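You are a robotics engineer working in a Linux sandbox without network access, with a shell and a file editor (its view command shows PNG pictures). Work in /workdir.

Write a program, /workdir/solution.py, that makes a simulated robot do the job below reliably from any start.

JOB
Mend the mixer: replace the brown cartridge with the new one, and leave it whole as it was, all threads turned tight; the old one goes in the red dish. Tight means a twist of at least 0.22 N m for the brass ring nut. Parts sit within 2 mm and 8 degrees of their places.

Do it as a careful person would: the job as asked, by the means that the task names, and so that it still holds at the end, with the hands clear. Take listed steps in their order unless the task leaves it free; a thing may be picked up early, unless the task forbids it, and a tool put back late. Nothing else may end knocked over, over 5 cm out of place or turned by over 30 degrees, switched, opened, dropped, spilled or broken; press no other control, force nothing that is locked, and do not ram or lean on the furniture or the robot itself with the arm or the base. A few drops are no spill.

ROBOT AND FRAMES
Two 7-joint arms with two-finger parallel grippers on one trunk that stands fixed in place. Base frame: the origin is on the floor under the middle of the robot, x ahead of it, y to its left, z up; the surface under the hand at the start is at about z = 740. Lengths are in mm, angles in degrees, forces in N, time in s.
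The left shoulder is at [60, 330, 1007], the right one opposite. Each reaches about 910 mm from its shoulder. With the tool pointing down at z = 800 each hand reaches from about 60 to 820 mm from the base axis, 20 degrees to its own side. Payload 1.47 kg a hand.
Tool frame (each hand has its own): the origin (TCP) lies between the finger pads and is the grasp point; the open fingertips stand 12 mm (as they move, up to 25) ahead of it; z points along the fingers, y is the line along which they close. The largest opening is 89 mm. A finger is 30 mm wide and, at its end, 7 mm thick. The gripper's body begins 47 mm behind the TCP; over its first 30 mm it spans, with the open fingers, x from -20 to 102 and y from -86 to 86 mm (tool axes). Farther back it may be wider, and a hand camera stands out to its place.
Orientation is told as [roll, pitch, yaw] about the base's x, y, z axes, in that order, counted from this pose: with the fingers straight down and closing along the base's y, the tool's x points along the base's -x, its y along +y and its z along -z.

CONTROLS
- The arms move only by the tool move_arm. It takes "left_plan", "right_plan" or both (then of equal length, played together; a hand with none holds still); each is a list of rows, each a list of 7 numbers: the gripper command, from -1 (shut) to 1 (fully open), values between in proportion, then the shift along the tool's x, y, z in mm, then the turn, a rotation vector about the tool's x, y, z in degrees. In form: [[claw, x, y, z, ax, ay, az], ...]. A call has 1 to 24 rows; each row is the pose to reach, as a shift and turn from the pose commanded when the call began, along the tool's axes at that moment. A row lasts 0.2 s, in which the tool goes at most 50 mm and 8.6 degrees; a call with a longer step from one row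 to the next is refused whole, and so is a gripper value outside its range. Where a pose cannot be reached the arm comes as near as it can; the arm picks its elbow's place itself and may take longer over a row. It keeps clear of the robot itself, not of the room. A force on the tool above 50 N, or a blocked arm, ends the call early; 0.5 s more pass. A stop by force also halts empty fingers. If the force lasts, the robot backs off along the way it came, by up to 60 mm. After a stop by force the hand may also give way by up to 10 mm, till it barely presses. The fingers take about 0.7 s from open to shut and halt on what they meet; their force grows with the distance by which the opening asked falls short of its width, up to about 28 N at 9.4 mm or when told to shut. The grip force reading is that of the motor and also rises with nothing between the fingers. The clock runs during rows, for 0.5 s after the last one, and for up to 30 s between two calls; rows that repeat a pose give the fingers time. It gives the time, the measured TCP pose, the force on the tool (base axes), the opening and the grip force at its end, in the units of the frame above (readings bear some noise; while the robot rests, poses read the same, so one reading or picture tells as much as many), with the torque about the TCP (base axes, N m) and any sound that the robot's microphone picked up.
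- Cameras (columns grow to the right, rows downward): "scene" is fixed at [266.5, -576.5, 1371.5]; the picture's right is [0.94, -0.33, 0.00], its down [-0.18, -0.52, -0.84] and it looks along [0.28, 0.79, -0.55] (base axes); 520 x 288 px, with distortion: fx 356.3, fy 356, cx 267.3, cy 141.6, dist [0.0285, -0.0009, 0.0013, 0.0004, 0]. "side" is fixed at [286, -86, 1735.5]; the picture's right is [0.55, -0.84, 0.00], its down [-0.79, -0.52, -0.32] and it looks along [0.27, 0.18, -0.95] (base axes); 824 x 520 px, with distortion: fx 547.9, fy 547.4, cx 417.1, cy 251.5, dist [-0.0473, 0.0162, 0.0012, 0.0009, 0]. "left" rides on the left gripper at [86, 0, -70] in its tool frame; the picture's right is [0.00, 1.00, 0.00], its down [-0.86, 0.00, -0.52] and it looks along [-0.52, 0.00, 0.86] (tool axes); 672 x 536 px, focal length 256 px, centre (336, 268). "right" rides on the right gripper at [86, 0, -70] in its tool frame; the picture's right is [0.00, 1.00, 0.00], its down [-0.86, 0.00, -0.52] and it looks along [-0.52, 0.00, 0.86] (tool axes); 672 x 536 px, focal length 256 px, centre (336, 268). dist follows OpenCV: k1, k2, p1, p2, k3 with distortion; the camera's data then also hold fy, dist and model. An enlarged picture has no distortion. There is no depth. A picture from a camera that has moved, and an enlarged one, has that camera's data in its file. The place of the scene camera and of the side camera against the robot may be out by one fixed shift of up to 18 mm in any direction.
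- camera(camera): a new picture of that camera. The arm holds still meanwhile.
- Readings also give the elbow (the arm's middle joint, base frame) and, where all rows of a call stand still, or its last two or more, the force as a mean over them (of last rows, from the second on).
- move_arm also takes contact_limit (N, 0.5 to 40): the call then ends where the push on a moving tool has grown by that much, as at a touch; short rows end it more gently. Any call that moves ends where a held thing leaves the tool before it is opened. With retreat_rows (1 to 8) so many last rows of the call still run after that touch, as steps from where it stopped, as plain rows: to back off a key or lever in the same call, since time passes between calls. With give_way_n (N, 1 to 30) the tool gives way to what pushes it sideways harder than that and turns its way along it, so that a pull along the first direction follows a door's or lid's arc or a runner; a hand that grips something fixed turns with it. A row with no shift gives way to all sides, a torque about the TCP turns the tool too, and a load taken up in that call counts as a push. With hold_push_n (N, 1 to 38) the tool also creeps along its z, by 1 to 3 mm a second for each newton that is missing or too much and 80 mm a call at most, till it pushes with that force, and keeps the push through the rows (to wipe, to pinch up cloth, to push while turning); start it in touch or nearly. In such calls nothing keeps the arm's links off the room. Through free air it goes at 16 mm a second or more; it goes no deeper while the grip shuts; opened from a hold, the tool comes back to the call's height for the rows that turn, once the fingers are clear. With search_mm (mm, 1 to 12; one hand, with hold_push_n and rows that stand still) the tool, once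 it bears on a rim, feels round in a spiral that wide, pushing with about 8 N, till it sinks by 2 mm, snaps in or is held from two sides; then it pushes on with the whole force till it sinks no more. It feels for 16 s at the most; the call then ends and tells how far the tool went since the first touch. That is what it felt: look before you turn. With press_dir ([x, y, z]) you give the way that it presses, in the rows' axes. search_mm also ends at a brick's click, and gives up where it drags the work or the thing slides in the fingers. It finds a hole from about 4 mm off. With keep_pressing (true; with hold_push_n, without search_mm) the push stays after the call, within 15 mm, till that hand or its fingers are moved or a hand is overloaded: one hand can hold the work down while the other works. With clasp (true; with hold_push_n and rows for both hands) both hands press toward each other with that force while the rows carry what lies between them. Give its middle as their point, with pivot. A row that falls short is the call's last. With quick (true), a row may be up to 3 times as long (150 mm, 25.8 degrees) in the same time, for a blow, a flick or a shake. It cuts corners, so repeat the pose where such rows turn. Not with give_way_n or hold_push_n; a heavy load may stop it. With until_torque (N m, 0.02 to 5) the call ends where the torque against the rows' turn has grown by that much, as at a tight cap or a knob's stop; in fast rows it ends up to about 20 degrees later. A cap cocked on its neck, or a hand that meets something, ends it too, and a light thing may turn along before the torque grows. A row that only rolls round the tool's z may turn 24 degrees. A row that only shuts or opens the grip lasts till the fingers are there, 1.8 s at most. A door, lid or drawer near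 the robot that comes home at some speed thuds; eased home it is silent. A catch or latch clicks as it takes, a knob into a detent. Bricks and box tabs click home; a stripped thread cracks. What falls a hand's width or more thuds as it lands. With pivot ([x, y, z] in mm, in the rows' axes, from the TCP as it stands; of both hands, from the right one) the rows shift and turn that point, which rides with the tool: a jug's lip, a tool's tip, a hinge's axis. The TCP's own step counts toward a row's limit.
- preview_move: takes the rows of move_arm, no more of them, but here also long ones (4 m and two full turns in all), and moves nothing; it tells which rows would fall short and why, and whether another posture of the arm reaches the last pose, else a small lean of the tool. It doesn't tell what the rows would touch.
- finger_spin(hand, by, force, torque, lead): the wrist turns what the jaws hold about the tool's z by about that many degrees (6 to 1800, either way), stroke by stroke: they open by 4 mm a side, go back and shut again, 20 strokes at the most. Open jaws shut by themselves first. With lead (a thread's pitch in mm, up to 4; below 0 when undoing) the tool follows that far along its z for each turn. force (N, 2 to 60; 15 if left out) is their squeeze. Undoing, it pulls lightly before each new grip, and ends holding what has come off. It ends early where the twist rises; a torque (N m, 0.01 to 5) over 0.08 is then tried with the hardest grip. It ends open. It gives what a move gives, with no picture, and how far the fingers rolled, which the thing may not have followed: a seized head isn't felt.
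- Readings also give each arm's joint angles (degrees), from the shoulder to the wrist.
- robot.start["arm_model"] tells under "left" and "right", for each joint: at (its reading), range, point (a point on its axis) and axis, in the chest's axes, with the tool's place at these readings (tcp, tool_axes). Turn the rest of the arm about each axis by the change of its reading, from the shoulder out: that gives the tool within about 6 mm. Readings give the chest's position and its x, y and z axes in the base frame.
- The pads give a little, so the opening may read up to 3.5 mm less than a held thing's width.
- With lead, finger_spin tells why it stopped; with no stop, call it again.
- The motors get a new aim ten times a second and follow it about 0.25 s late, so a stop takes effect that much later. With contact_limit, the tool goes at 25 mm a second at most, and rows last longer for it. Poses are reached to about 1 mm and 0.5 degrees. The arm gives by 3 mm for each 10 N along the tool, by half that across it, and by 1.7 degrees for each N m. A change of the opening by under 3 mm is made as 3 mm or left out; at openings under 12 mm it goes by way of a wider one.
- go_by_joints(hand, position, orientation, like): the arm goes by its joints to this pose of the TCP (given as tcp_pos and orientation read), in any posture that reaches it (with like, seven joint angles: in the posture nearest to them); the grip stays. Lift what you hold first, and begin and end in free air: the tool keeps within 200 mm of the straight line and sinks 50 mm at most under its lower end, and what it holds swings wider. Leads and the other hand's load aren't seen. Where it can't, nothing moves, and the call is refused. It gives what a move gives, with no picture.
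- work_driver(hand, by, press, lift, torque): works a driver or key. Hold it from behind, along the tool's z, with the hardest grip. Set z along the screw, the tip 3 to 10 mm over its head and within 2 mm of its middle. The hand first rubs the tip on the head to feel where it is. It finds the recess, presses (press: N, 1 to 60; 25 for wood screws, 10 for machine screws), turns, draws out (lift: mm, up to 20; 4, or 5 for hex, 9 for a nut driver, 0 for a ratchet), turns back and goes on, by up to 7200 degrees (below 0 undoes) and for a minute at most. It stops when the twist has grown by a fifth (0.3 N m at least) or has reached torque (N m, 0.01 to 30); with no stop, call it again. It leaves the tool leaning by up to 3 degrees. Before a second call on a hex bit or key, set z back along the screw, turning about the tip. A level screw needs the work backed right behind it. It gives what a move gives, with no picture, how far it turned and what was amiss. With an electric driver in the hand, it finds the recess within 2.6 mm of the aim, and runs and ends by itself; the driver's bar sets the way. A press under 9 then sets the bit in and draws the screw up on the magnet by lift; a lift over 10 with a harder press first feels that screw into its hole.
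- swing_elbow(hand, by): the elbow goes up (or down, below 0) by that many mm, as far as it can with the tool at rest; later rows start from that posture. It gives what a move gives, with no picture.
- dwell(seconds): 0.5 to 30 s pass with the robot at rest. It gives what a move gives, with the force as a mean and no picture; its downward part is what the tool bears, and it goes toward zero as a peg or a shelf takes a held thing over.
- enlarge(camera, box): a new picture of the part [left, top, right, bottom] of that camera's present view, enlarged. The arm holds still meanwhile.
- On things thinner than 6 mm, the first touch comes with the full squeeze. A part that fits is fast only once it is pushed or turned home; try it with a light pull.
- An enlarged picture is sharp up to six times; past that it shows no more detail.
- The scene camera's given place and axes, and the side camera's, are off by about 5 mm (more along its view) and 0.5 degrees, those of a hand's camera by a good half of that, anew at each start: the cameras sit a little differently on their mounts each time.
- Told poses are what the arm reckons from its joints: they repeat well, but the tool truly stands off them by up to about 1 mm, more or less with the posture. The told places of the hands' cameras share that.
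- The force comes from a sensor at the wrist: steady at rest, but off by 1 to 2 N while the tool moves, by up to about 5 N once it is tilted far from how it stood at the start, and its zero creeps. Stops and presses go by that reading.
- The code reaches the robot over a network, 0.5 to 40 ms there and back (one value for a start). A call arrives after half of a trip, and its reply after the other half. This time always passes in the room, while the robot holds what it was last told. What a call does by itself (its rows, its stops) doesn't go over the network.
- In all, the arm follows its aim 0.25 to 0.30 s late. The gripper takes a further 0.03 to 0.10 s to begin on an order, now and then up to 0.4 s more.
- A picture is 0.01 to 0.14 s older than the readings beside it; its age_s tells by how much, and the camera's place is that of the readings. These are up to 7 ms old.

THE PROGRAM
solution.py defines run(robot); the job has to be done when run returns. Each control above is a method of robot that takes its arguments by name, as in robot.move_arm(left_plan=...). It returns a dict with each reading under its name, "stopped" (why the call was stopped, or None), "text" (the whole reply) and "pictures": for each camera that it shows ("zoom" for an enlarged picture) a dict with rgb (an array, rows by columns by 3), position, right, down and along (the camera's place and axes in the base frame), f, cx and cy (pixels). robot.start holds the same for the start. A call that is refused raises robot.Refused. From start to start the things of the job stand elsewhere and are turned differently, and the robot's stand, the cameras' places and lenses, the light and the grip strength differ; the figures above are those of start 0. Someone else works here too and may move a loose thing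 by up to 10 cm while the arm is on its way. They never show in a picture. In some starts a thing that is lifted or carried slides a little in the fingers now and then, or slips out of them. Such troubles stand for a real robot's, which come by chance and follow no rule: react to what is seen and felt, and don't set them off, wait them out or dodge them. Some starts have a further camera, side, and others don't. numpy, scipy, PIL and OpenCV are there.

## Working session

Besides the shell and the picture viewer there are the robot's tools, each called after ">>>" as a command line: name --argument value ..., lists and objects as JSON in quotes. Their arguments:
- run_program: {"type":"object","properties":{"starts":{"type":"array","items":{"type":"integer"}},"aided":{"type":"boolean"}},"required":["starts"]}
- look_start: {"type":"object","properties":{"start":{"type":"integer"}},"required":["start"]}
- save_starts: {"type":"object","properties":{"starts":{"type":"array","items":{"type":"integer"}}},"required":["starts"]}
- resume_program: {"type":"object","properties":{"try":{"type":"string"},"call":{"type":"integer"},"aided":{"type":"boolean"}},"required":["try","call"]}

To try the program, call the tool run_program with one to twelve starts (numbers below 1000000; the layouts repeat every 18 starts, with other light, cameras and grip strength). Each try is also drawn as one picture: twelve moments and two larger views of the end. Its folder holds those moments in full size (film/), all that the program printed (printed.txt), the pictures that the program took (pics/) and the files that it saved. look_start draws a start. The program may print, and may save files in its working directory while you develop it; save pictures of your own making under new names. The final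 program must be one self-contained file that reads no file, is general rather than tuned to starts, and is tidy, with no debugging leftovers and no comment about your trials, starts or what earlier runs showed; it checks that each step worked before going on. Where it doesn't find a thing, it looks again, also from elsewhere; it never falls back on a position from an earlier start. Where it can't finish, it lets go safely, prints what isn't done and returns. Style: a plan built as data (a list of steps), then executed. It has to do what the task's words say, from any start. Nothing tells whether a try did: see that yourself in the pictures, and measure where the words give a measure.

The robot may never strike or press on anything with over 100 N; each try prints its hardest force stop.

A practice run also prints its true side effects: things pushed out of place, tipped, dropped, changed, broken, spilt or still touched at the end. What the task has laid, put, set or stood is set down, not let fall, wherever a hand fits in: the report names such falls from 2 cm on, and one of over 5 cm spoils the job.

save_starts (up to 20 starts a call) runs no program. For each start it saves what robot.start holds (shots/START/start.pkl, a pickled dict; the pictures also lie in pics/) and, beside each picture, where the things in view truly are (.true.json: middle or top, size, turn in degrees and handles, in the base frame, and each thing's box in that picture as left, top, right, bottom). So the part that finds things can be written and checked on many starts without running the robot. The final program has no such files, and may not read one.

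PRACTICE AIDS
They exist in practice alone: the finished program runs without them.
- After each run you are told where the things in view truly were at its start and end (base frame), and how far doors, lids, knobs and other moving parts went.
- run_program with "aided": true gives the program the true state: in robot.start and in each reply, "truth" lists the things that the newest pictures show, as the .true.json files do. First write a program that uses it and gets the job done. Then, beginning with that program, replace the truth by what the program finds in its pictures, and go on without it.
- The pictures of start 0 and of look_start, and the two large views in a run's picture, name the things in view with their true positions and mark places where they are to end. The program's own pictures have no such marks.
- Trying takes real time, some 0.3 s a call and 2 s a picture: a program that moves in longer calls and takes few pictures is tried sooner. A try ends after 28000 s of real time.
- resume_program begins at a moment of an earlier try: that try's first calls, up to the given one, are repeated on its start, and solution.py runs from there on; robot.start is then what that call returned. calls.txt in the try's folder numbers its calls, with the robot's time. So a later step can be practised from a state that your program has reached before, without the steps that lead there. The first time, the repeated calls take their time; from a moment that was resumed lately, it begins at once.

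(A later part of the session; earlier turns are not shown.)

```bash
cd /workdir && cat src/c_vision.py src/d_find.py
```

```text
# ---------------------------------------------------------------- seeing

CAMERA_MOUNT = pose((86, 0, -70), pitch=-31.16) @ pose(yaw=90)


def hand_boxes(opening):
    """The fingers, their links and the palm as boxes in the tool frame."""
    half = opening / 2
    boxes = [((-25, -90, -90), (28, 90, -45))]
    for side in (-1, 1):
        for depth, z0, z1 in ((14, -25, fingertip(opening) + 1), (45, -50, -8)):
            y0, y1 = sorted((side * half, side * (half + depth)))
            boxes.append(((-16, y0, z0), (16, y1, z1)))
    return boxes


def fingertip(opening):
    """How far the fingertips stand ahead of the TCP."""
    return float(np.interp(opening, [24, 40, 56, 70, 89], [25.4, 24.4, 22.2, 18.9, 12.6]))


class View:
    """A hand camera's picture with the camera's pose."""

    def __init__(self, picture, tool, mount, opening):
        self.rgb = np.asarray(picture['rgb'], np.float32)
        self.focal = picture['f']
        self.centre = np.array([picture['cx'], picture['cy']])
        self.size = np.array(self.rgb.shape[1::-1])
        self.tool, self.mount, self.opening = tool, mount, opening
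        self.fields = {}

    @property
    def camera(self):
        return self.tool @ self.mount

    def project(self, points):
        local = apply(inverse(self.camera), points)
        return self.centre + self.focal * local[..., :2] / np.maximum(local[..., 2:], 1.0)

    def on_plane(self, pixels, z):
        rays = np.insert((np.asarray(pixels) - self.centre) / self.focal, 2, 1, axis=-1) @ self.camera[:3, :3].T
        eye = place_of(self.camera)
        return eye + rays * ((z - eye[2]) / np.minimum(rays[..., 2:], -1e-3))

    def scale(self, point):
        """Pixels for each mm at this point."""
        return self.focal / max(30.0, apply(inverse(self.camera), point)[2])

    def shows(self, points):
        """Whether the points are in the picture and not behind the hand."""
        pixels = self.project(points)
        free = ((pixels > 1) & (pixels < self.size - 2)).all(-1)
        eye = place_of(self.mount)
        ray = apply(inverse(self.tool), points) - eye + 1e-9
        for corners in hand_boxes(self.opening):
            low, high = ((np.array(corner) - eye) / ray for corner in corners)
            free &= np.minimum(low, high).max(-1) > np.minimum(np.maximum(low, high).min(-1), 1)
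        return free

    def sample(self, pixels, image=None):
        count = pixels.size // 2
        sheet = np.zeros((count // 1000 + 1, 1000, 2), np.float32)
        sheet.reshape(-1, 2)[:count] = pixels.reshape(-1, 2)
        values = cv2.remap(self.rgb if image is None else image, sheet, None, cv2.INTER_LINEAR)
        return values.reshape(sheet.size // 2, -1)[:count].reshape(pixels.shape[:-1] + (-1,))

    def colours(self, points):
        return self.sample(self.project(points))

    def edge_field(self, blur):
        """Edge direction at each pixel as (cos, sin) of its double angle, short where it is weak."""
        blur = round(max(blur, 0.7), 1)
        if blur not in self.fields:
            image = cv2.GaussianBlur(np.log(self.rgb + 25), (0, 0), blur)
            gx, gy = (cv2.Sobel(image, -1, *order, scale=blur / 8) for order in ((1, 0), (0, 1)))
            xx, yy, xy = (gx * gx).sum(2), (gy * gy).sum(2), (gx * gy).sum(2)
            self.fields[blur] = np.dstack([xx - yy, 2 * xy]) / (xx + yy + 0.04 ** 2)[..., None]
        return self.fields[blur]

    def edge_points(self, shape, frame, spacing):
        """A shape's visible edge points in the room, with the edges' normals in the picture."""
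        points, along = shape.outline(apply(inverse(frame), place_of(self.camera)), spacing)
        points, ahead = apply(frame, points), apply(frame, points + 0.1 * along)
        tangent = self.project(ahead) - self.project(points)
        normal = tangent[:, ::-1] * (1, -1) / (np.linalg.norm(tangent, axis=1, keepdims=True) + 1e-9)
        return points, normal

    def scores(self, shape, frame, shifts, step):
        """How well the shape's edges are met (1 at best) for each shift of its frame."""
        scale = self.scale(place_of(frame))
        points, normal = self.edge_points(shape, frame, max(1.5, 2 / scale, step))
        shown = self.shows(points) | (np.abs(shifts).max() > 15)
        count = max(shown.sum(), 0.7 * len(shown), 1)
        if not shown.any():
            return np.zeros(len(shifts))
        points, (nx, ny) = points[shown], normal[shown].T
        found = self.sample(self.project(points + shifts[:, None]), self.edge_field(0.6 * step * scale))
        return (found[..., 0] @ (nx * nx - ny * ny) + found[..., 1] @ (2 * nx * ny)) / count

    def score(self, shape, frame):
        return float(self.scores(shape, frame, np.zeros((1, 3)), 0.6)[0])

    def scan(self, shape, frames, shifts, step):
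        """The best shift of each frame, as (score, frame), best first."""
        found = []
        for frame in frames:
            scores = self.scores(shape, frame, shifts, step)
            found.append((float(scores.max()), moved(frame, shifts[scores.argmax()])))
        return sorted(found, key=lambda hit: -hit[0])

    def refine(self, shape, frame, slack, axes=np.eye(3), reaches=(2, 1.4, 1, 0.7, 0.5, 0.5)):
        """Pull the shape onto the picture's edges; slack holds three shifts and three turns along axes."""
        image = np.log(self.rgb + 25)
        scale = self.scale(place_of(frame))
        change = np.zeros(6)

        def changed(by):
            return moved(frame, axes @ by[:3], axes @ by[3:])

        for reach in reaches:
            now = changed(change)
            points, normal = self.edge_points(shape, now, max(0.7, 1.5 / scale))
            shown = self.shows(points)
            if shown.sum() < 12:
                break
            points, normal = points[shown], normal[shown]
            pixels = self.project(points)
            reach = max(reach * scale, 1.5)
            offsets = np.linspace(-1.5, 1.5, 25) * reach
            soft = cv2.GaussianBlur(image, (0, 0), max(0.6, reach / 5))
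            profile = self.sample(pixels[:, None] + normal[:, None] * offsets[:, None], soft)
            slope = np.linalg.norm(np.gradient(profile, axis=1), axis=2)
            peak = (slope >= np.roll(slope, 1, 1)) & (slope >= np.roll(slope, -1, 1))
            peak[:, [0, -1]] = False
            merit = peak * np.sqrt(slope) * np.exp(-0.5 * (offsets / reach) ** 2)
            best, rows = merit.argmax(1).clip(1, 23), np.arange(len(points))
            before, top, after = (slope[rows, best + k] for k in (-1, 0, 1))
            fraction = (0.5 * (after - before) / np.maximum(2 * top - before - after, 1e-9)).clip(-0.5, 0.5)
            miss = (offsets[best] + fraction * reach / 8) / scale
            weight = peak.any(1) * top ** 2 / (top ** 2 + 0.015 ** 2)
            local = apply(inverse(now), points)
            jacobian = np.stack([((self.project(apply(changed(change + 0.01 * unit), local)) - pixels)
                                  * normal).sum(1) / 0.01 / scale for unit in np.eye(6)], 1)
            stiffness, step = np.diag(np.asarray(slack, float) ** -2), np.zeros(6)
            for _ in range(5):
                trust = weight / (1 + ((miss - jacobian @ step) / (0.35 * reach / scale)) ** 2) / 0.7 ** 2
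                step = np.linalg.solve(jacobian.T * trust @ jacobian + stiffness,
                                       jacobian.T * trust @ miss - stiffness @ change)
            change = change + step
        return changed(change)


# ---------------------------------------------------------------- finding things in a view
# Each finder gives a score and a pose.

SURE = 0.55


def redness(rgb):
    return (rgb[..., 0] - np.maximum(rgb[..., 1], rgb[..., 2])) / (rgb.sum(-1) + 40)


def blueness(rgb):
    return (rgb[..., 1] + rgb[..., 2] - 2 * rgb[..., 0]) / (rgb.sum(-1) + 40)


def best(hits):
    return max(hits, key=lambda hit: hit[0], default=(0.0, None))


def flat_shifts(half, step):
    return grid(span(half, step), span(half, step), [0])


def patches(view, mask, z, least):
    """Level frames on the mask's patches of at least that area, long side along x, largest first."""
    mask = cv2.morphologyEx(mask.astype(np.uint8), cv2.MORPH_OPEN, np.ones((3, 3), np.uint8))
    found = []
    for outline in cv2.findContours(mask, cv2.RETR_EXTERNAL, cv2.CHAIN_APPROX_NONE)[0]:
        points = view.on_plane(outline[:, 0], z)[:, :2].astype(np.float32)
        middle, (length, width), angle = cv2.minAreaRect(points)
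        if least < cv2.contourArea(points) and max(length, width) < 700 and np.abs(points).max() < 1300:
            found.append((cv2.contourArea(points), pose((*middle, z), angle + 90 * (width > length))))
    return [frame for _, frame in sorted(found, key=lambda patch: -patch[0])]


def find_flat(view, shape, guess, reach, turn):
    """A large level thing within reach and turn of the guess."""
    frame = guess
    for half, step, sweep, twist in ((reach, 4, turn, 3), (4, 1, 3, 1)):
        frames = [frame @ pose(yaw=yaw) for yaw in span(sweep, twist)]
        frame = view.scan(shape, frames, flat_shifts(half, step), step)[0][1]
    frame = view.refine(shape, frame, (5, 5, 0.01, 0.01, 0.01, 5))
    return float(view.scores(shape, frame, np.zeros((1, 3)), 1.5)[0]), frame


def find_board(view):
    rgb = cv2.GaussianBlur(view.rgb, (0, 0), 1.5)
    hits = []
    for patch in patches(view, (blueness(rgb) > 0.12) & (rgb[..., 2] > rgb[..., 0] * 1.25), BOARD, 12000)[:3]:
        facing = wrap(heading(patch) + 90, 180) + 180
        hits.append(find_flat(view, BOARD_TOP, pose(place_of(patch), facing), 180, 9))
    return best(hits)


def find_dish(view, board):
    hits = []
    for patch in patches(view, redness(cv2.GaussianBlur(view.rgb, (0, 0), 1.5)) > 0.17, BOARD + 15, 700)[:3]:
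        x, y, _ = place_of(inverse(board) @ patch)
        guess = pose((*patch[:2, 3], BOARD if abs(x) < 110 and abs(y) < 275 else TABLE), heading(patch))
        score, frame = find_flat(view, DISH, guess, 48, 90)
        if np.median(redness(view.colours(apply(frame, grid([-40, 0, 40], [-32, 32], [12]))))) > 0.06:
            hits.append((score, frame))
    return best(hits)


def has_its_colours(view, part, frame, spots=SHOULDER_SPOTS):
    if part.kind is LEVER_KIND:
        red, blue = blueness(view.colours(apply(frame, DOTS)))
        return blue - red > 0.08
    if part.kind is CARTRIDGE_KIND:
        return (np.median(blueness(view.colours(apply(frame, spots)))) > 0.2) == part.blue
    return True


def turned_to_key(view, frame):
    """Of a cartridge's four turns with the same square stem, the one that has the red key at x."""
    def evidence(turned):
        spots = apply(turned, KEY_SPOTS)
        shown = view.shows(spots) & CARTRIDGE.shows(KEY_SPOTS, apply(inverse(turned), place_of(view.camera)))
        if not shown.any():
            return 0.06
        return np.percentile(redness(view.colours(spots[shown])), 75) - max(body, 0) + 0.04 * (shown.sum() < 3)

    body = np.median(redness(view.colours(apply(frame, SHOULDER_SPOTS))))
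    return max((frame @ pose(yaw=yaw) for yaw in (0, 90, 180, 270)), key=evidence)


def find_part(view, part, guess):
    """A part that stands or lies close to the guess."""
    kind = part.kind
    slack = (5, 5, 0.2, 0.1, 0.1, 5 if lies(guess) else 0.001)
    frames = [guess]
    if lies(guess):
        middle = apply(guess, (0, 0, 30))
        frames = [moved(guess, turn=(0, 0, yaw)) for yaw in span(15, 3)]
        frames = [moved(frame, middle - apply(frame, (0, 0, 30))) for frame in frames]
    frame = view.refine(kind.rough, view.scan(kind.rough, frames, flat_shifts(9, 1), 1)[0][1], slack)
    if kind.period:
        period, shape = (90, STEM) if kind is CARTRIDGE_KIND else (kind.period, kind.shape)
        frames = [frame @ pose(yaw=yaw) for yaw in span(period / 2, 3)]
        frame = view.scan(shape, frames, flat_shifts(2, 0.7), 0.7)[0][1]
        if kind is CARTRIDGE_KIND:
            frame = turned_to_key(view, frame)
        frame = view.refine(kind.shape, frame, slack[:5] + (5,))
    return view.score(kind.shape, frame) * has_its_colours(view, part, frame), frame


def find_seated(view, shape, guess, period, rise=0.0, reach=7):
    """A shape on the tap's axis."""
    frames = [guess @ pose(yaw=yaw) for yaw in span(min(period / 2, 15), 3)]
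    shifts = grid(span(reach, 1), span(reach, 1), span(rise, 1))
    fits = [view.refine(shape, frame, (5, 5, 0.1 + rise, 0.05, 0.05, 5 if period else 0.001))
            for _, frame in view.scan(shape, frames, shifts, 1)[:2]]
    return best((view.score(shape, fit), fit) for fit in fits)


def find_on_tap(view, part, tap):
    """The part that is uppermost on the tap, or the bare mouth."""
    if part is None:
        return find_seated(view, MOUTH, tap, 0)
    kind = part.kind
    shape = NECK if kind is CARTRIDGE_KIND else kind.shape
    score, frame = find_seated(view, shape, part.pose, kind.period, 4 if kind is NUT_KIND else 0)
    return score * has_its_colours(view, part, frame, NECK_SPOTS), frame


def find_in_hand(view, kind, expected):
    """A held part, given where it would be had it not slid."""
    axes = view.tool[:3, :3]
    middle = (0, 0, kind.height * 0.75)
    for swing, spin, slide in ((12, 12, 8), (28, 42, 14)):
        frames = [moved(expected @ pose(yaw=yaw), turn=axes[:, 1] * pitch)
                  for yaw in span(min(spin, kind.period / 2), 6) for pitch in span(swing, 4)]
        frames = [moved(frame, apply(expected, middle) - apply(frame, middle)) for frame in frames]
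        shifts = grid(span(slide, 1), span(1, 1), span(slide, 1)) @ axes.T
        fits = [view.refine(kind.shape, frame, (5, 1, 5, 1, 5, 5 if kind.period else 0.001), axes)
                for _, frame in view.scan(kind.shape, frames, shifts, 1)[:4]]
        score, frame = best((view.score(kind.shape, fit), fit) for fit in fits)
        if score > SURE:
            break
    return score, frame


def candidates(view, part, around, reach, floor):
    """Likely poses of a part within reach of a place; floor tells what is under a point."""
    stances = [pose(yaw=heading(around))]
    if part.kind is CARTRIDGE_KIND:
        stances += [pose((0, 0, LYING_AXIS), yaw, 90) for yaw in range(0, 360, 15)]
    hits = []
    for cell in flat_shifts(reach, 60) + place_of(around) * (1, 1, 0):
        shifts = flat_shifts(30, 2)
        floors = np.stack([floor(cell + shifts + margin) for margin in level(np.arange(0, 360, 90), 7)])
        for z, stance in itertools.product(np.unique(floors), stances):
            frame, open_ = moved(stance, cell + (0, 0, z)), (floors == z).any(0)
            if part.kind is CARTRIDGE_KIND:
                tint = blueness(view.colours(apply(frame, SHOULDER_SPOTS[::2]) + shifts[:, None]))
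                open_ &= (tint > 0.3 if part.blue else tint < -0.1).sum(1) >= 2
            if open_.any():
                hits += view.scan(part.kind.rough, [frame], shifts[open_], 2)
    chosen = []
    for score, frame in sorted(hits, key=lambda hit: -hit[0]):
        if score > 0.3 and len(chosen) < 4 and all(differ(frame, other, 8, 20) for other in chosen):
            chosen.append(frame)
    return chosen
```

```bash
cd /workdir && cat src/e_arm.py src/f_room.py
```

```text
# ---------------------------------------------------------------- the arms

UPPER_ARM, FOREARM = 299.0, 350.0
WRIST_BEHIND, WRIST_ASIDE = 247.0, 76.0
WRIST_ZERO = -176.0       # the last joint's angle when the camera is on the elbow's side
BODY_BOXES = [((-22, -88, -77), (104, 88, -47)), ((-45, -70, -130), (104, 70, -100)),
              ((-50, -50, -300), (50, 50, -160))]


def unit(vectors):
    return vectors / (np.linalg.norm(vectors, axis=-1, keepdims=True) + 1e-9)


def lean_of(tools):
    return np.degrees(np.arccos(np.clip(-tools[..., 2, 2], -1, 1)))


def hand_points(*openings):
    """Points that fill the hand at these openings, in the tool frame."""
    boxes = [(box, 17) for opening in openings for box in hand_boxes(opening)[1:]]
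    boxes += zip(BODY_BOXES, (26, 38, 50))
    return np.vstack([grid(*(np.linspace(a, b, math.ceil((b - a) / spacing) + 1) for a, b in zip(*box)))
                      for box, spacing in boxes])


def part_points(kind):
    return np.vstack([level(np.arange(0, 360, 45), radius) + (x, 0, z) for x0, x1, radius, z0, z1 in kind.bulk
                      for x in np.arange(x0, x1 + 1, 25) for z in (z0, z1)])


class Arm:
    """One arm with its gripper and its camera."""

    def __init__(self, robot, side):
        self.robot, self.side = robot, side
        self.sign = 1 if side == 'left' else -1
        self.shoulder = np.add(robot.start['chest position'], (60, 330 * self.sign, 0))
        self.full_stretch = UPPER_ARM + FOREARM - 11
        self.reading = robot.start
        self.aim = self.tool
        self.claw = 1.0
        self.mount = CAMERA_MOUNT
        self.heard = ''
        self.held = None      # the part that it carries,
        self.hold = None      # that part's pose in the tool frame,
        self.width = 0.0      # and its width between the jaws
        self.rest = self.upright(self.shoulder + (270, 0, 90), 30)

    @property
    def tool(self):
        roll, pitch, yaw = self.reading[self.side + '_orientation']
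        return tool_pose(self.reading[self.side + '_tcp_pos'], yaw, pitch, roll)

    @property
    def opening(self):
        return self.reading[self.side + '_width']

    @property
    def push(self):
        return self.reading[self.side + '_ft_force'][2]

    @property
    def twist(self):
        return self.reading[self.side + '_ft_torque'][2]

    @property
    def wrist(self):
        return self.reading[self.side + '_joint angles'][6] - WRIST_ZERO

    def bearing(self, place):
        return math.degrees(math.atan2(place[1] - self.shoulder[1], place[0] - self.shoulder[0]))

    def upright(self, place, wrist):
        """The hand pointing straight down at this place, with the wrist turned that far."""
        return tool_pose(place, self.bearing(place) + self.sign * wrist)

    def posture(self, tools):
        """For poses of the hand: the arm's stretch, the wrist's turn and the wrist's bend."""
        shoulder = np.einsum('...ji,...j->...i', tools[..., :3, :3], self.shoulder - tools[..., :3, 3])
        aside = unit(shoulder * (1, 1, 0))
        line = shoulder - aside * WRIST_ASIDE + (0, 0, WRIST_BEHIND)
        stretch, line, up = np.linalg.norm(line, axis=-1), unit(line), tools[..., 2, :3]
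        up = unit(up - line * (up * line).sum(-1, keepdims=True))
        cos = np.clip((FOREARM ** 2 + stretch ** 2 - UPPER_ARM ** 2) / (2 * FOREARM * stretch), -1, 1)[..., None]
        elbow = line * cos + up * np.sqrt(1 - cos ** 2)
        wrist = np.degrees(self.sign * np.arctan2(elbow[..., 1], elbow[..., 0])) % 360
        return stretch, wrist, np.degrees(np.arctan2((elbow * aside).sum(-1), -elbow[..., 2]))

    def strain(self, tools):
        """How awkward the poses are for the arm; infinite where they are out of its reach."""
        stretch, wrist, bend = self.posture(tools)
        slack = np.minimum.reduce([self.full_stretch - stretch, 165 - np.abs(wrist - 180), bend - 38, 165 - bend])
        return np.where(slack >= 0, lean_of(tools) + 0.5 * np.maximum(12 - slack, 0), np.inf)

    def stance(self, tool, wrist=None):
        """A pose as six numbers: place, lean, and a yaw that is counted along the wrist's range."""
        lean = unit(np.cross((0, 0, -1), tool[:3, 2])) * lean_of(tool)
        wrist = self.posture(tool)[1] if wrist is None else wrist
        about = self.bearing(place_of(tool)) + self.sign * wrist
        return np.r_[place_of(tool), lean[:2], about + wrap(tool_angles(moved(tool, turn=-lean))[0] - about)]

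    def sweep(self, start, end, step, turn):
        """Poses from one stance to another, drawn in where they would be out of reach."""
        change = end - start
        swing = np.linalg.norm(change[3:5]) + abs(change[5])
        count = math.ceil(max(np.linalg.norm(change[:3]) / step, swing / turn, 1))
        poses = []
        for stance in np.linspace(start, end, count + 1)[1:]:
            tool = moved(tool_pose(stance[:3], stance[5]), turn=(*stance[3:5], 0))
            excess = max(self.posture(tool)[0] - self.full_stretch - 4, 0)
            poses.append(moved(tool, level(self.bearing(stance), -1.15 * excess)))
        return poses

    def play(self, poses, **limits):
        """Go through the poses; tells why the arm stopped early, if it did."""
        while poses:
            rows = []
            for change in inverse(self.aim) @ np.array(poses[:24]):
                turn = Rotation.from_matrix(change[:3, :3]).as_rotvec(degrees=True)
                if np.linalg.norm(turn) > 150 and rows:
                    break
                rows.append([self.claw, *place_of(change).round(3).tolist(), *turn.round(3).tolist()])
            self.reading = self.robot.move_arm(**{self.side + '_plan': rows}, **limits)
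            self.heard += str(self.reading.get('heard') or '')
            if self.reading['stopped']:
                self.aim = self.tool
                return self.reading['stopped']
            self.aim, poses = poses[len(rows) - 1], poses[len(rows):]
        return None

    def line(self, goal, step=30.0):
        return self.play(straight(self.aim, goal, step))

    def touch(self, goal, force, step):
        """Go slowly toward the goal; tells whether something stopped the hand on the way."""
        return self.play(straight(self.aim, goal, step, 3), contact_limit=force) is not None

    def roll(self, angle, rise, step, **limits):
        """Turn about the upright through the TCP; tells why it stopped early, if it did."""
        shares = np.linspace(0, 1, math.ceil(abs(angle) / step + 1e-6) + 1)[1:]
        return self.play([moved(self.aim, (0, 0, rise * share), (0, 0, angle * share)) for share in shares], **limits)

    def settle(self, goal, within=0.3):
        """Take out what the readings show to be left of the way to the goal."""
        for _ in range(3):
            if not differ(self.tool, goal, within, 0.4):
                break
            self.aim = self.tool
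            self.line(goal)

    def grip(self, opening):
        self.claw = float(np.clip(2 * opening / MAX_OPENING - 1, -1, 1))
        self.play([self.aim] * 2)

    def holds(self):
        return abs(self.opening - self.width) < 4

    def view(self, picture):
        return View(picture, self.tool, self.mount, self.opening)

    def look(self):
        return self.view(self.robot.camera(camera=self.side)['pictures'][self.side])

    def look_closely(self, point, radius):
        """An enlarged picture of what lies within the radius of a point."""
        whole = self.view(self.robot.start['pictures'][self.side])
        half = np.clip(radius * whole.scale(point), 45, 260) * np.array([1.25, 1])
        middle = np.clip(whole.project(point), half, whole.size - half)
        box = np.r_[middle - half, middle + half].round().astype(int).tolist()
        return self.view(self.robot.enlarge(camera=self.side, box=box)['pictures']['zoom'])


# ---------------------------------------------------------------- the room

@dataclass
class Prism:
    """A rounded rectangle that is solid from the floor up to its top."""
    frame: np.ndarray
    x0: float
    x1: float
    half_width: float
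    radius: float
    top: float

    def aside(self, points):
        x, y, _ = np.moveaxis(apply(inverse(self.frame), points), -1, 0)
        along, across = np.maximum(self.x0 - x, x - self.x1), np.abs(y) - self.half_width
        return np.hypot(np.maximum(along, 0), np.maximum(across, 0)) - self.radius

    def gap(self, points):
        return np.maximum(self.aside(points), points[..., 2] - self.top)


def footing(frame):
    """A level frame under a part's foot; x runs along the part if it lies."""
    if lies(frame):
        return pose(place_of(frame) - (0, 0, LYING_AXIS), axis_heading(frame))
    return pose(place_of(frame), heading(frame))


def carried(frames, points):
    """The points in the room for each of the frames that they ride on."""
    return np.einsum('nij,pj->npi', frames[:, :3, :3], points) + frames[:, None, :3, 3]


class Room:
    """Where the things are."""

    def __init__(self):
        self.board = self.tap = self.dish = None
        self.parts = {'lever': Part('lever', LEVER_KIND),
                      'dome': Part('dome', DOME_KIND),
                      'nut': Part('ring nut', NUT_KIND),
                      'old': Part('old cartridge', CARTRIDGE_KIND),
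                      'new': Part('new cartridge', CARTRIDGE_KIND, blue=True)}

    def over_tap(self, frame):
        return frame is not None and apart(frame, self.tap) < 6 and not lies(frame)

    def stack(self):
        """The parts on the tap, from the bottom up."""
        return sorted((part for part in self.parts.values() if self.over_tap(part.pose)),
                      key=lambda part: part.kind.seat)

    def move_tap(self, frame):
        for part in self.stack():
            part.pose = frame @ inverse(self.tap) @ part.pose
        self.tap = frame

    def in_dish(self, part):
        if part.pose is None:
            return False
        x, y, _ = apply(inverse(self.dish) @ part.pose, (0, 0, 20))
        return abs(x) < 34 and abs(y) < 24

    def surfaces(self):
        """What a part can stand on, from the bottom up."""
        found = [Prism(self.board, -105, 105, 270, 0, BOARD), Prism(self.tap, -60, 100, 60, 0, BLOCK_TOP)]
        if self.dish is not None:
            found.insert(1, Prism(self.dish, -50, 50, 40, 0, self.dish[2, 3] + DISH_FLOOR - BOARD))
        return found

    def floor(self, points):
        heights = np.full(np.shape(points)[:-1], TABLE)
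        for surface in self.surfaces():
            heights = np.where(surface.aside(points) <= 0, surface.top, heights)
        return heights

    def floor_gap(self, points):
        """How far the points are from the table, the other surfaces and the tap's rim."""
        gaps = [surface.gap(points) for surface in self.surfaces() + [Prism(self.tap, 0, 0, 0, 25, RIM)]]
        return np.minimum.reduce(gaps + [points[..., 2] - TABLE]) - 0.5

    def things(self, without, at_tap):
        found = [Prism(self.tap, 20, 105, 0, 14, RIM - 15), Prism(self.tap, -60, 100, 60, 0, BLOCK_TOP - 5)]
        if not at_tap:
            found.append(Prism(self.tap, 0, 0, 0, 26, RIM))
        if self.dish is not None:
            for yaw, half, out in ((0, 54, 44), (90, 44, 54), (180, 54, 44), (270, 44, 54)):
                wall = self.dish @ pose(yaw=yaw) @ pose((0, out, 0))
                found.append(Prism(wall, -half, half, 0, 1, self.dish[2, 3] + 22))
        for part in self.parts.values():
            if part is without or part.pose is None or at_tap and self.over_tap(part.pose):
                continue
            foot = footing(part.pose)
            for x0, x1, radius, z0, z1 in part.kind.bulk:
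                if lies(part.pose):
                    found.append(Prism(foot, z0 + 8, z1 - 8, 0, radius + 2, foot[2, 3] + LYING_AXIS + radius))
                else:
                    found.append(Prism(foot, x0, x1, 0, radius, foot[2, 3] + z1))
        return found

    def leaflet_gap(self, points):
        """The leaflet leans back; it stands behind the board and behind every loose part."""
        back = inverse(self.tap)
        foot = min([-150] + [apply(back @ part.pose, part_points(part.kind))[:, 0].min()
                             for part in self.parts.values() if part.pose is not None])
        return (apply(back, points)[..., 0] - foot) * 0.87 + (points[..., 2] - TABLE) * 0.5

    def thing_gap(self, points, without=None, at_tap=False):
        """How far the points are from everything that must not be touched, less a margin."""
        gaps = [thing.gap(points) for thing in self.things(without, at_tap)]
        return np.minimum.reduce(gaps + [self.leaflet_gap(points)]) - 5

    def gaps(self, tools, points, without=None):
        """The room that is left round points that ride on the hand, for each of its poses."""
        points = carried(np.array(tools), points)
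        return np.minimum(self.floor_gap(points), self.thing_gap(points, without)).min(-1)

    def free_spots(self, part, frames):
        """The frames at which the part would be clear of the rest, as (cost, frame), best first."""
        frames = np.array(frames)
        gaps = self.thing_gap(carried(frames, part_points(part.kind)) * (1, 1, 0) + (0, 0, BOARD), part).min(-1)
        spots = [(max(45 - gap, 0) + 0.05 * apart(frame, self.tap), frame)
                 for gap, frame in zip(gaps, frames) if gap > 10]
        return sorted(spots, key=lambda spot: spot[0])
```

```bash
cd /workdir && cat src/g1_scout.py src/h_job.py
```

```text
# ---------------------------------------------------------------- moving and looking

SPREAD = 22.0             # how much wider than a part the jaws open
LIFT = 35.0               # how high a part is lifted off the table before it is carried
DOT_VIEWS = [((0, 0, 83), 25), ((0, 0, 83), 115), ((0, 0, 83), 205), ((0, 0, 83), 295),
             ((-60, 40, 123), 205), ((-60, 40, 123), 115)]


def fit_mount(sightings, dots):
    """The camera's pose on the hand and the dots' places that agree best with the dots' pixels."""
    def misses(values):
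        found = []
        for view, pixels in sightings:
            view.mount = moved(CAMERA_MOUNT, values[:3], values[3:6])
            found.append((view.project(dots + np.c_[values[6:].reshape(2, 2), (0, 0)]) - pixels) / view.scale(dots[0]))
        return np.r_[np.ravel(found) / 0.2, values[:3] / 2.5, values[3:6] / 0.3]

    fit = least_squares(misses, np.zeros(10), loss='soft_l1', f_scale=2)
    return moved(CAMERA_MOUNT, fit.x[:3], fit.x[3:6]), fit.x[6:].reshape(2, 2).mean(0), np.abs(fit.fun).max()


class Scout:
    """Brings the hands where they are wanted and finds things with their cameras."""

    def __init__(self, robot):
        self.robot = robot
        self.left, self.right = self.arms = Arm(robot, 'left'), Arm(robot, 'right')
        self.active = self.left
        self.room = Room()

    def bulk(self, arm, *openings):
        points = hand_points(arm.opening, *openings)
        return np.vstack([points, apply(arm.hold, part_points(arm.held.kind))]) if arm.held else points

    def route(self, arm, goal, points):
        """The corners of the lowest way up, across and down that is clear of everything."""
        start, end = arm.stance(arm.aim, arm.wrist), arm.stance(goal)
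        if self.room.tap is None:
            return [start, end]
        least = self.room.gaps([arm.aim, goal], points, arm.held).min()
        ways = []
        for height, inward in itertools.product(max(start[2], end[2]) + np.arange(0, 200, 20), (0, 90)):
            up, down = (np.r_[stance[:2], height, stance[3:]] for stance in (start, end))
            middle = (up + down) / 2
            middle[:3] -= level(arm.bearing(middle), inward)
            corners = [start, up, middle, down, end]
            gaps = [self.room.gaps([arm.aim] * (leg == 0) + arm.sweep(*corners[leg:leg + 2], 12, 6), points, arm.held)
                    for leg in range(4)]
            across = min(gaps[1].min(), gaps[2].min())
            ways.append((min(across - 10, min(gaps[0].min(), gaps[3].min()) - min(least, 0) + 2), corners))
            if ways[-1][0] >= 0:
                break
        spare, corners = best(ways)
        if spare < -10:
            raise Trouble('there is no clear way for the hand')
        return corners

    def travel(self, arm, goal, opening=None):
        """Go to the goal through free air; the other hand makes room first."""
        other = self.right if arm is self.left else self.left
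        if goal is not arm.rest and apart(other.aim, other.rest) > 20:
            self.travel(other, other.rest)
        self.active = arm
        corners = self.route(arm, goal, self.bulk(arm, opening or arm.opening))
        if opening:
            arm.claw = 2 * opening / MAX_OPENING - 1
        legs = [arm.sweep(start, end, 36, 7.5) for start, end in zip(corners, corners[1:])
                if np.abs(end - start).max() > 0.05]
        stopped = arm.play([tool for leg in legs for tool in leg + leg[-1:]] or [goal])
        self.check_hold(arm)
        if stopped:
            raise Trouble(f'the {arm.side} hand was stopped on its way')
        if differ(arm.tool, goal, 2.5, 1.2):
            arm.settle(goal)
        if differ(arm.tool, goal, 3, 2):
            arm.aim, arm.full_stretch = arm.tool, arm.full_stretch - 3
            raise Trouble(f'the {arm.side} hand fell short')

    def check_hold(self, arm):
        """Notice a part that has left the fingers."""
        if arm.held and not arm.holds():
            arm.grip(0)
            if arm.opening < 5:
                part, arm.held = arm.held, None
                part.last_place = place_of(arm.tool @ arm.hold)
                raise Trouble(f'the {part.name} slipped out of the fingers')

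    def lookout(self, point, wrist):
        """An arm, and a pose from which its camera sees the point past the fingers."""
        points = hand_points(MAX_OPENING)
        for arm in self.arms:
            outward = level(arm.bearing(point) - 90)
            tools = [moved(arm.upright(point, wrist), turn=outward * lean) @ pose((0, 0, -distance))
                     for lean in range(0, 41, 8) for distance in (190, 230)]
            for tool, strain, gap in zip(tools, arm.strain(np.array(tools)), self.room.gaps(tools, points)):
                if np.isfinite(strain) and gap > 15:
                    return arm, tool
        return None

    def overviews(self, places):
        """Arms that look at the places, each from several sides in turn, nearest guesses first."""
        sides = (30, 120, 300, 210)
        order = sorted(itertools.product(range(len(places)), range(len(sides))), key=sum)
        for place, side in order:
            point = np.r_[places[place][:2], BOARD + 20]
            found = self.lookout(point, sides[side])
            if found:
                self.travel(*found, MAX_OPENING)
                yield found[0], point

    def round_the_tap(self):
        return list(apply(self.room.tap, [(-20, 160, 0), (20, -160, 0), (140, 0, 0), (0, 320, 0)]))

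    def find_work(self):
        """Find the board, and on it the tap."""
        views = [arm.view(self.robot.start['pictures'][arm.side]) for arm in self.arms]
        score, board = best(find_board(view) for view in views)
        self.travel(self.right, self.right.rest)
        for place in ((450, 150, 1130), (450, -50, 1130), (450, 350, 1130), (600, 150, 1080)):
            if score > SURE:
                break
            self.travel(self.left, self.left.upright(place, 25))
            score, board = find_board(self.left.look())
        if score < SURE:
            raise Trouble('the work board is not to be seen')
        room = self.room
        room.board, room.tap = board, board @ pose((-22, 0, RIM - BOARD))
        for key in ('lever', 'dome', 'nut', 'old'):
            room.parts[key].pose = raised(room.tap, room.parts[key].kind.seat)
        self.find_tap()

    def find_tap(self):
        """Find the tap's block from some way off."""
        for arm, _ in self.overviews([place_of(self.room.tap)]):
            score, frame = find_flat(arm.look(), BLOCK, self.room.tap, 120, 24)
            if score > 0.65:
                return self.room.move_tap(frame)
        raise Trouble('the tap is not to be seen')

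    def calibrate(self):
        """Measure how the left camera sits on its hand, from several views of the lever's dots."""
        arm, room, lever = self.left, self.room, self.room.parts['lever']
        sightings = []
        for shift, wrist in DOT_VIEWS:
            self.travel(arm, arm.upright(place_of(room.tap) + shift, wrist), MAX_OPENING)
            view = arm.look_closely(apply(lever.pose, (0, 0, 26)), 36)
            score, frame = find_seated(view, LEVER, lever.pose, 360, rise=4, reach=12)
            if score > SURE:
                frame = view.refine(DOT_RINGS, frame, (5, 5, 0.01, 0.01, 0.01, 5), reaches=(1, 0.7, 0.5, 0.5))
                sightings.append((view, view.project(apply(frame, DOTS))))
                arm.mount, shift, worst = fit_mount(sightings, apply(lever.pose, DOTS))
                room.move_tap(moved(room.tap, (*shift, 0)))
        if len(sightings) < 4 or worst > 4:
            self.find_tap()
            raise Trouble('the views of the lever do not agree')

    def inspect_tap(self):
        """Measure the tap and the part that is uppermost on it, from above and with an empty hand."""
        arm, room = self.left, self.room
        top = room.stack()[-1] if room.stack() else None
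        for wrist in (25, 25, 115, 205):
            self.travel(arm, arm.upright(place_of(room.tap) + (0, 0, 83), wrist), MAX_OPENING)
            score, block = find_flat(arm.look(), BLOCK, room.tap, 12, 6)
            if score < SURE:
                self.find_tap()
                continue
            room.move_tap(block)
            view = arm.look_closely(place_of(room.tap) + (0, 0, 28 if top else 0), 38)
            score, frame = find_on_tap(view, top, room.tap)
            if score > 0.6 and apart(frame, arm.tool) < 5:
                room.move_tap(pose((*frame[:2, 3], RIM), heading(block)))
                if top:
                    top.pose = frame
                return view
        if top:
            top.pose, top.last_place = None, place_of(room.tap)
        raise Trouble(f'the {top.name if top else "mouth"} is not seen in its place on the tap')

    def see(self, arm, part, guess):
        """A close look for a part at a guessed pose; gives a score and its pose."""
        return find_part(arm.look_closely(apply(guess, (0, 0, part.kind.height / 2)), 52), part, guess)

    def confirm(self, arm, part):
        """Whether the part is about where it should be; if not, it counts as missing."""
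        score, frame = self.see(arm, part, part.pose)
        part.last_place, part.pose = place_of(part.pose), frame if score > SURE else None
        return score > SURE

    def locate(self, part):
        """Search for the part if it is missing."""
        room = self.room
        if part.pose is not None:
            return
        places = self.round_the_tap()
        if part.last_place is not None:
            places.insert(0, part.last_place)
            if apart(pose(part.last_place), room.tap) < 40 and self.fell_on_tap(part):
                return
        for arm, point in self.overviews(places):
            guesses = candidates(arm.look(), part, pose(point, heading(room.tap)), 120, room.floor)
            score, frame = best(self.see(arm, part, guess) for guess in guesses)
            if score > SURE:
                part.pose = frame
                return
        raise Trouble(f'the {part.name} is not to be seen')

    def fell_on_tap(self, part):
        part.pose = raised(self.room.tap, part.kind.rest)
        try:
            self.inspect_tap()
        except Trouble:
            part.pose = None
        return part.pose is not None

    def see_dish(self, arm):
        score, frame = find_dish(arm.look(), self.room.board)
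        if score > SURE:
            self.room.dish = frame
        return score > SURE

    def locate_dish(self):
        last = [] if self.room.dish is None else [place_of(self.room.dish)]
        if not any(self.see_dish(arm) for arm, _ in self.overviews(last + self.round_the_tap())):
            raise Trouble('the red dish is not to be seen')


# ---------------------------------------------------------------- the job

TIGHT = 0.34              # N m, with a margin over what the job asks for
SNAP_FORCE = 30.0
PRESS_OPENING = 28.0      # the fingertips then bear on a cover's top, either side of the stem
NUDGES = [(0, 0, 0), (0, 0, 0)] + [(*level(angle, radius)[:2], turn) for radius in (0.6, 1.2)
                                   for angle, turn in zip(range(0, 720, 120), (0, 2.5, -2.5) * 2)]


class Job(Handler):
    """The steps of the job.  Each can be run again after a mishap and then does what is left of it."""

    def seat(self, part):
        """The part's target on the tap; the lever goes the way that the stem is turned."""
        room = self.room
        along = room.parts['new'].pose if part.kind is LEVER_KIND else room.tap
        return [(0, pose(place_of(room.tap) + (0, 0, part.kind.rest), heading(along)))]

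    def dish_places(self, _):
        shifts = grid(span(10, 10), span(5, 5), [DISH_FLOOR - BOARD])
        return [(2 * math.hypot(*shift[:2]), self.room.dish @ pose(shift, yaw))
                for shift in shifts for yaw in range(0, 360, 10)]

    def stand_ready(self, part):
        self.make_ready(part, self.seat)

    def take_off(self, part):
        self.locate(part)
        if self.room.over_tap(part.pose):
            self.put(self.fetch(part, self.parking), self.parking)
            self.locate(part)

    def discard(self, part):
        for _ in range(3):
            self.locate(part)
            if not self.room.over_tap(part.pose):
                self.locate_dish()
                if not self.confirm(self.active, part):
                    continue
                if self.room.in_dish(part):
                    return
            self.put(self.fetch(part, self.dish_places), self.dish_places, self.see_dish)
        raise Trouble(f'the {part.name} is not in the dish')

    def fit(self, part):
        """Put the part on the tap, as far as it goes without force."""
        self.locate(part)
        if not self.room.over_tap(part.pose):
            view = self.inspect_tap()
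            if part.kind is LEVER_KIND:
                self.measure_stem(view)
            self.insert(self.fetch(part, self.seat))
        self.inspect_tap()

    def measure_stem(self, view):
        cartridge = self.room.parts['new']
        score, frame = find_seated(view, STEM, cartridge.pose, 90)
        if score > SURE and abs(wrap(heading(frame) - heading(self.room.tap))) < 6:
            cartridge.pose = frame

    def insert(self, arm):
        part, kind, room = arm.held, arm.held.kind, self.room
        seat = self.seat(part)[0][1]

        def over(height, nudge=(0, 0, 0)):
            return moved(seat, (*nudge[:2], height - kind.rest), (0, 0, nudge[2])) @ inverse(arm.hold)

        def check_fit():
            if not self.best_target(arm, [(0, seat)]):
                raise Trouble(f'the {part.name} has slid too far in the fingers')

        check_fit()
        self.travel(arm, over(kind.clear + 8))
        self.look_in_hand(arm)
        check_fit()
        score, block = find_flat(arm.look(), BLOCK, room.tap, 12, 6)
        if score < 0.35 or apart(block, room.tap) > 4:
            raise Trouble('the tap has been moved')
        arm.heard = ''
        arm.settle(over(kind.clear + 8))
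        blocked = arm.touch(over(kind.gate), 5, 4)
        for nudge in [] if blocked else NUDGES:
            self.check_hold(arm)
            arm.line(over(kind.gate, nudge))
            arm.settle(over(kind.gate, nudge), 0.25)
            if self.lower(arm, over(kind.rest), 2.2) < 2.2:
                return self.release(arm, seat)
            arm.touch(raised(arm.aim, over(kind.gate)[2, 3] - arm.aim[2, 3]), kind.pull, 3)
            self.look_in_hand(arm)
        self.check_hold(arm)
        part.pose = arm.tool @ arm.hold
        self.lift(arm, part, RIM + kind.clear + 8 - part.pose[2, 3])
        raise Trouble(f'the {part.name} does not go onto the tap')

    def screw_on(self, nut):
        self.fit(nut)
        arm, start = self.left, self.nut_grasp(nut, 330)
        self.travel(arm, raised(start, self.rise(nut)), nut.kind.width + SPREAD)
        tight = not arm.touch(start, 5, 5) and any(self.tighten(nut) for _ in range(7))
        self.let_go(arm, nut)
        self.inspect_tap()
        if not tight or nut.pose[2, 3] > RIM + nut.kind.seat + 2.5:
            self.take_off(nut)
            raise Trouble(f'the {nut.name} did not run down its thread')

    def tighten(self, nut):
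        """One stroke of the wrist, slow once the nut begins to bear; tells whether it is tight."""
        arm = self.left
        idle = self.regrip_nut(nut, 330)
        creeping = 0
        while (left := arm.posture(arm.aim)[1] - 25) > 2:
            if creeping or arm.twist - idle > 0.14:
                creeping = max(creeping - 1, 0)
                self.turn_nut(nut, -1.5, 1.5)
            elif self.turn_nut(nut, -min(left, 105), 4.5, until_torque=0.12):
                creeping = 12
            if arm.twist - idle > TIGHT:
                return True
        return False

    def snap_on(self, part):
        """Put a cover on and press it home with the fingertips."""
        self.fit(part)
        arm = self.left
        home = RIM + part.kind.seat + part.kind.height + fingertip(PRESS_OPENING)
        arm.grip(PRESS_OPENING)
        above = moved(arm.aim, (*(part.pose - arm.tool)[:2, 3], 0))
        arm.line(above)
        idle = arm.push
        arm.touch(raised(above, home - 4 - above[2, 3]), 3, 2.5)
        for _ in range(12):
            if 'snap' in arm.heard or arm.push - idle > SNAP_FORCE:
                break
            arm.line(raised(arm.aim, -2.5))
        pressed = 'snap' in arm.heard or arm.push - idle > SNAP_FORCE and arm.tool[2, 3] < home + 1.5
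        arm.line(above, 10)
        part.pose = raised(part.pose, RIM + part.kind.seat - part.pose[2, 3])
        self.inspect_tap()
        if not pressed:
            self.take_off(part)
            raise Trouble(f'the {part.name} did not snap home')

    def free_hands(self):
        """Set down whatever a hand still holds."""
        for arm in self.arms:
            if arm.held:
                self.put(arm, self.parking)

    def withdraw(self):
        for arm in self.arms:
            self.travel(arm, arm.rest, MAX_OPENING)

    def carry_out(self, step):
        """Run a step until it works; gives what went wrong last if it never does."""
        for _ in range(step.tries):
            try:
                self.free_hands()
                step.action(self, *(self.room.parts[key] for key in step.parts))
                return None
            except (Trouble, self.robot.Refused) as trouble:
                print(f'{step.words}: {trouble}')
                reason = trouble
        return reason


@dataclass
class Step:
    words: str
    action: callable
    parts: tuple = ()
    tries: int = 6


PLAN = [
    Step('find the tap', Job.find_work, tries=2),
    Step('measure how the camera sits', Job.calibrate, tries=3),
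    Step('find the red dish', Job.locate_dish, tries=2),
    Step('stand the new cartridge ready', Job.stand_ready, ('new',)),
    Step('pull off the lever', Job.take_off, ('lever',)),
    Step('pull off the dome', Job.take_off, ('dome',)),
    Step('unscrew the ring nut', Job.take_off, ('nut',)),
    Step('put the old cartridge in the dish', Job.discard, ('old',)),
    Step('set the new cartridge in', Job.fit, ('new',)),
    Step('screw the ring nut tight', Job.screw_on, ('nut',)),
    Step('snap the dome on', Job.snap_on, ('dome',)),
    Step('snap the lever on', Job.snap_on, ('lever',)),
    Step('see that the old cartridge is in the dish', Job.discard, ('old',)),
]
LAST_STEP = Step('take the hands away', Job.withdraw, tries=3)


def run(robot):
    job = Job(robot)
    for number, step in enumerate(PLAN):
        if job.carry_out(step):
            print('Not done: ' + '; '.join(step.words for step in PLAN[number:]) + '.')
            break
    else:
        print('The mixer is mended and the old cartridge is in the dish.')
    job.carry_out(LAST_STEP)
```

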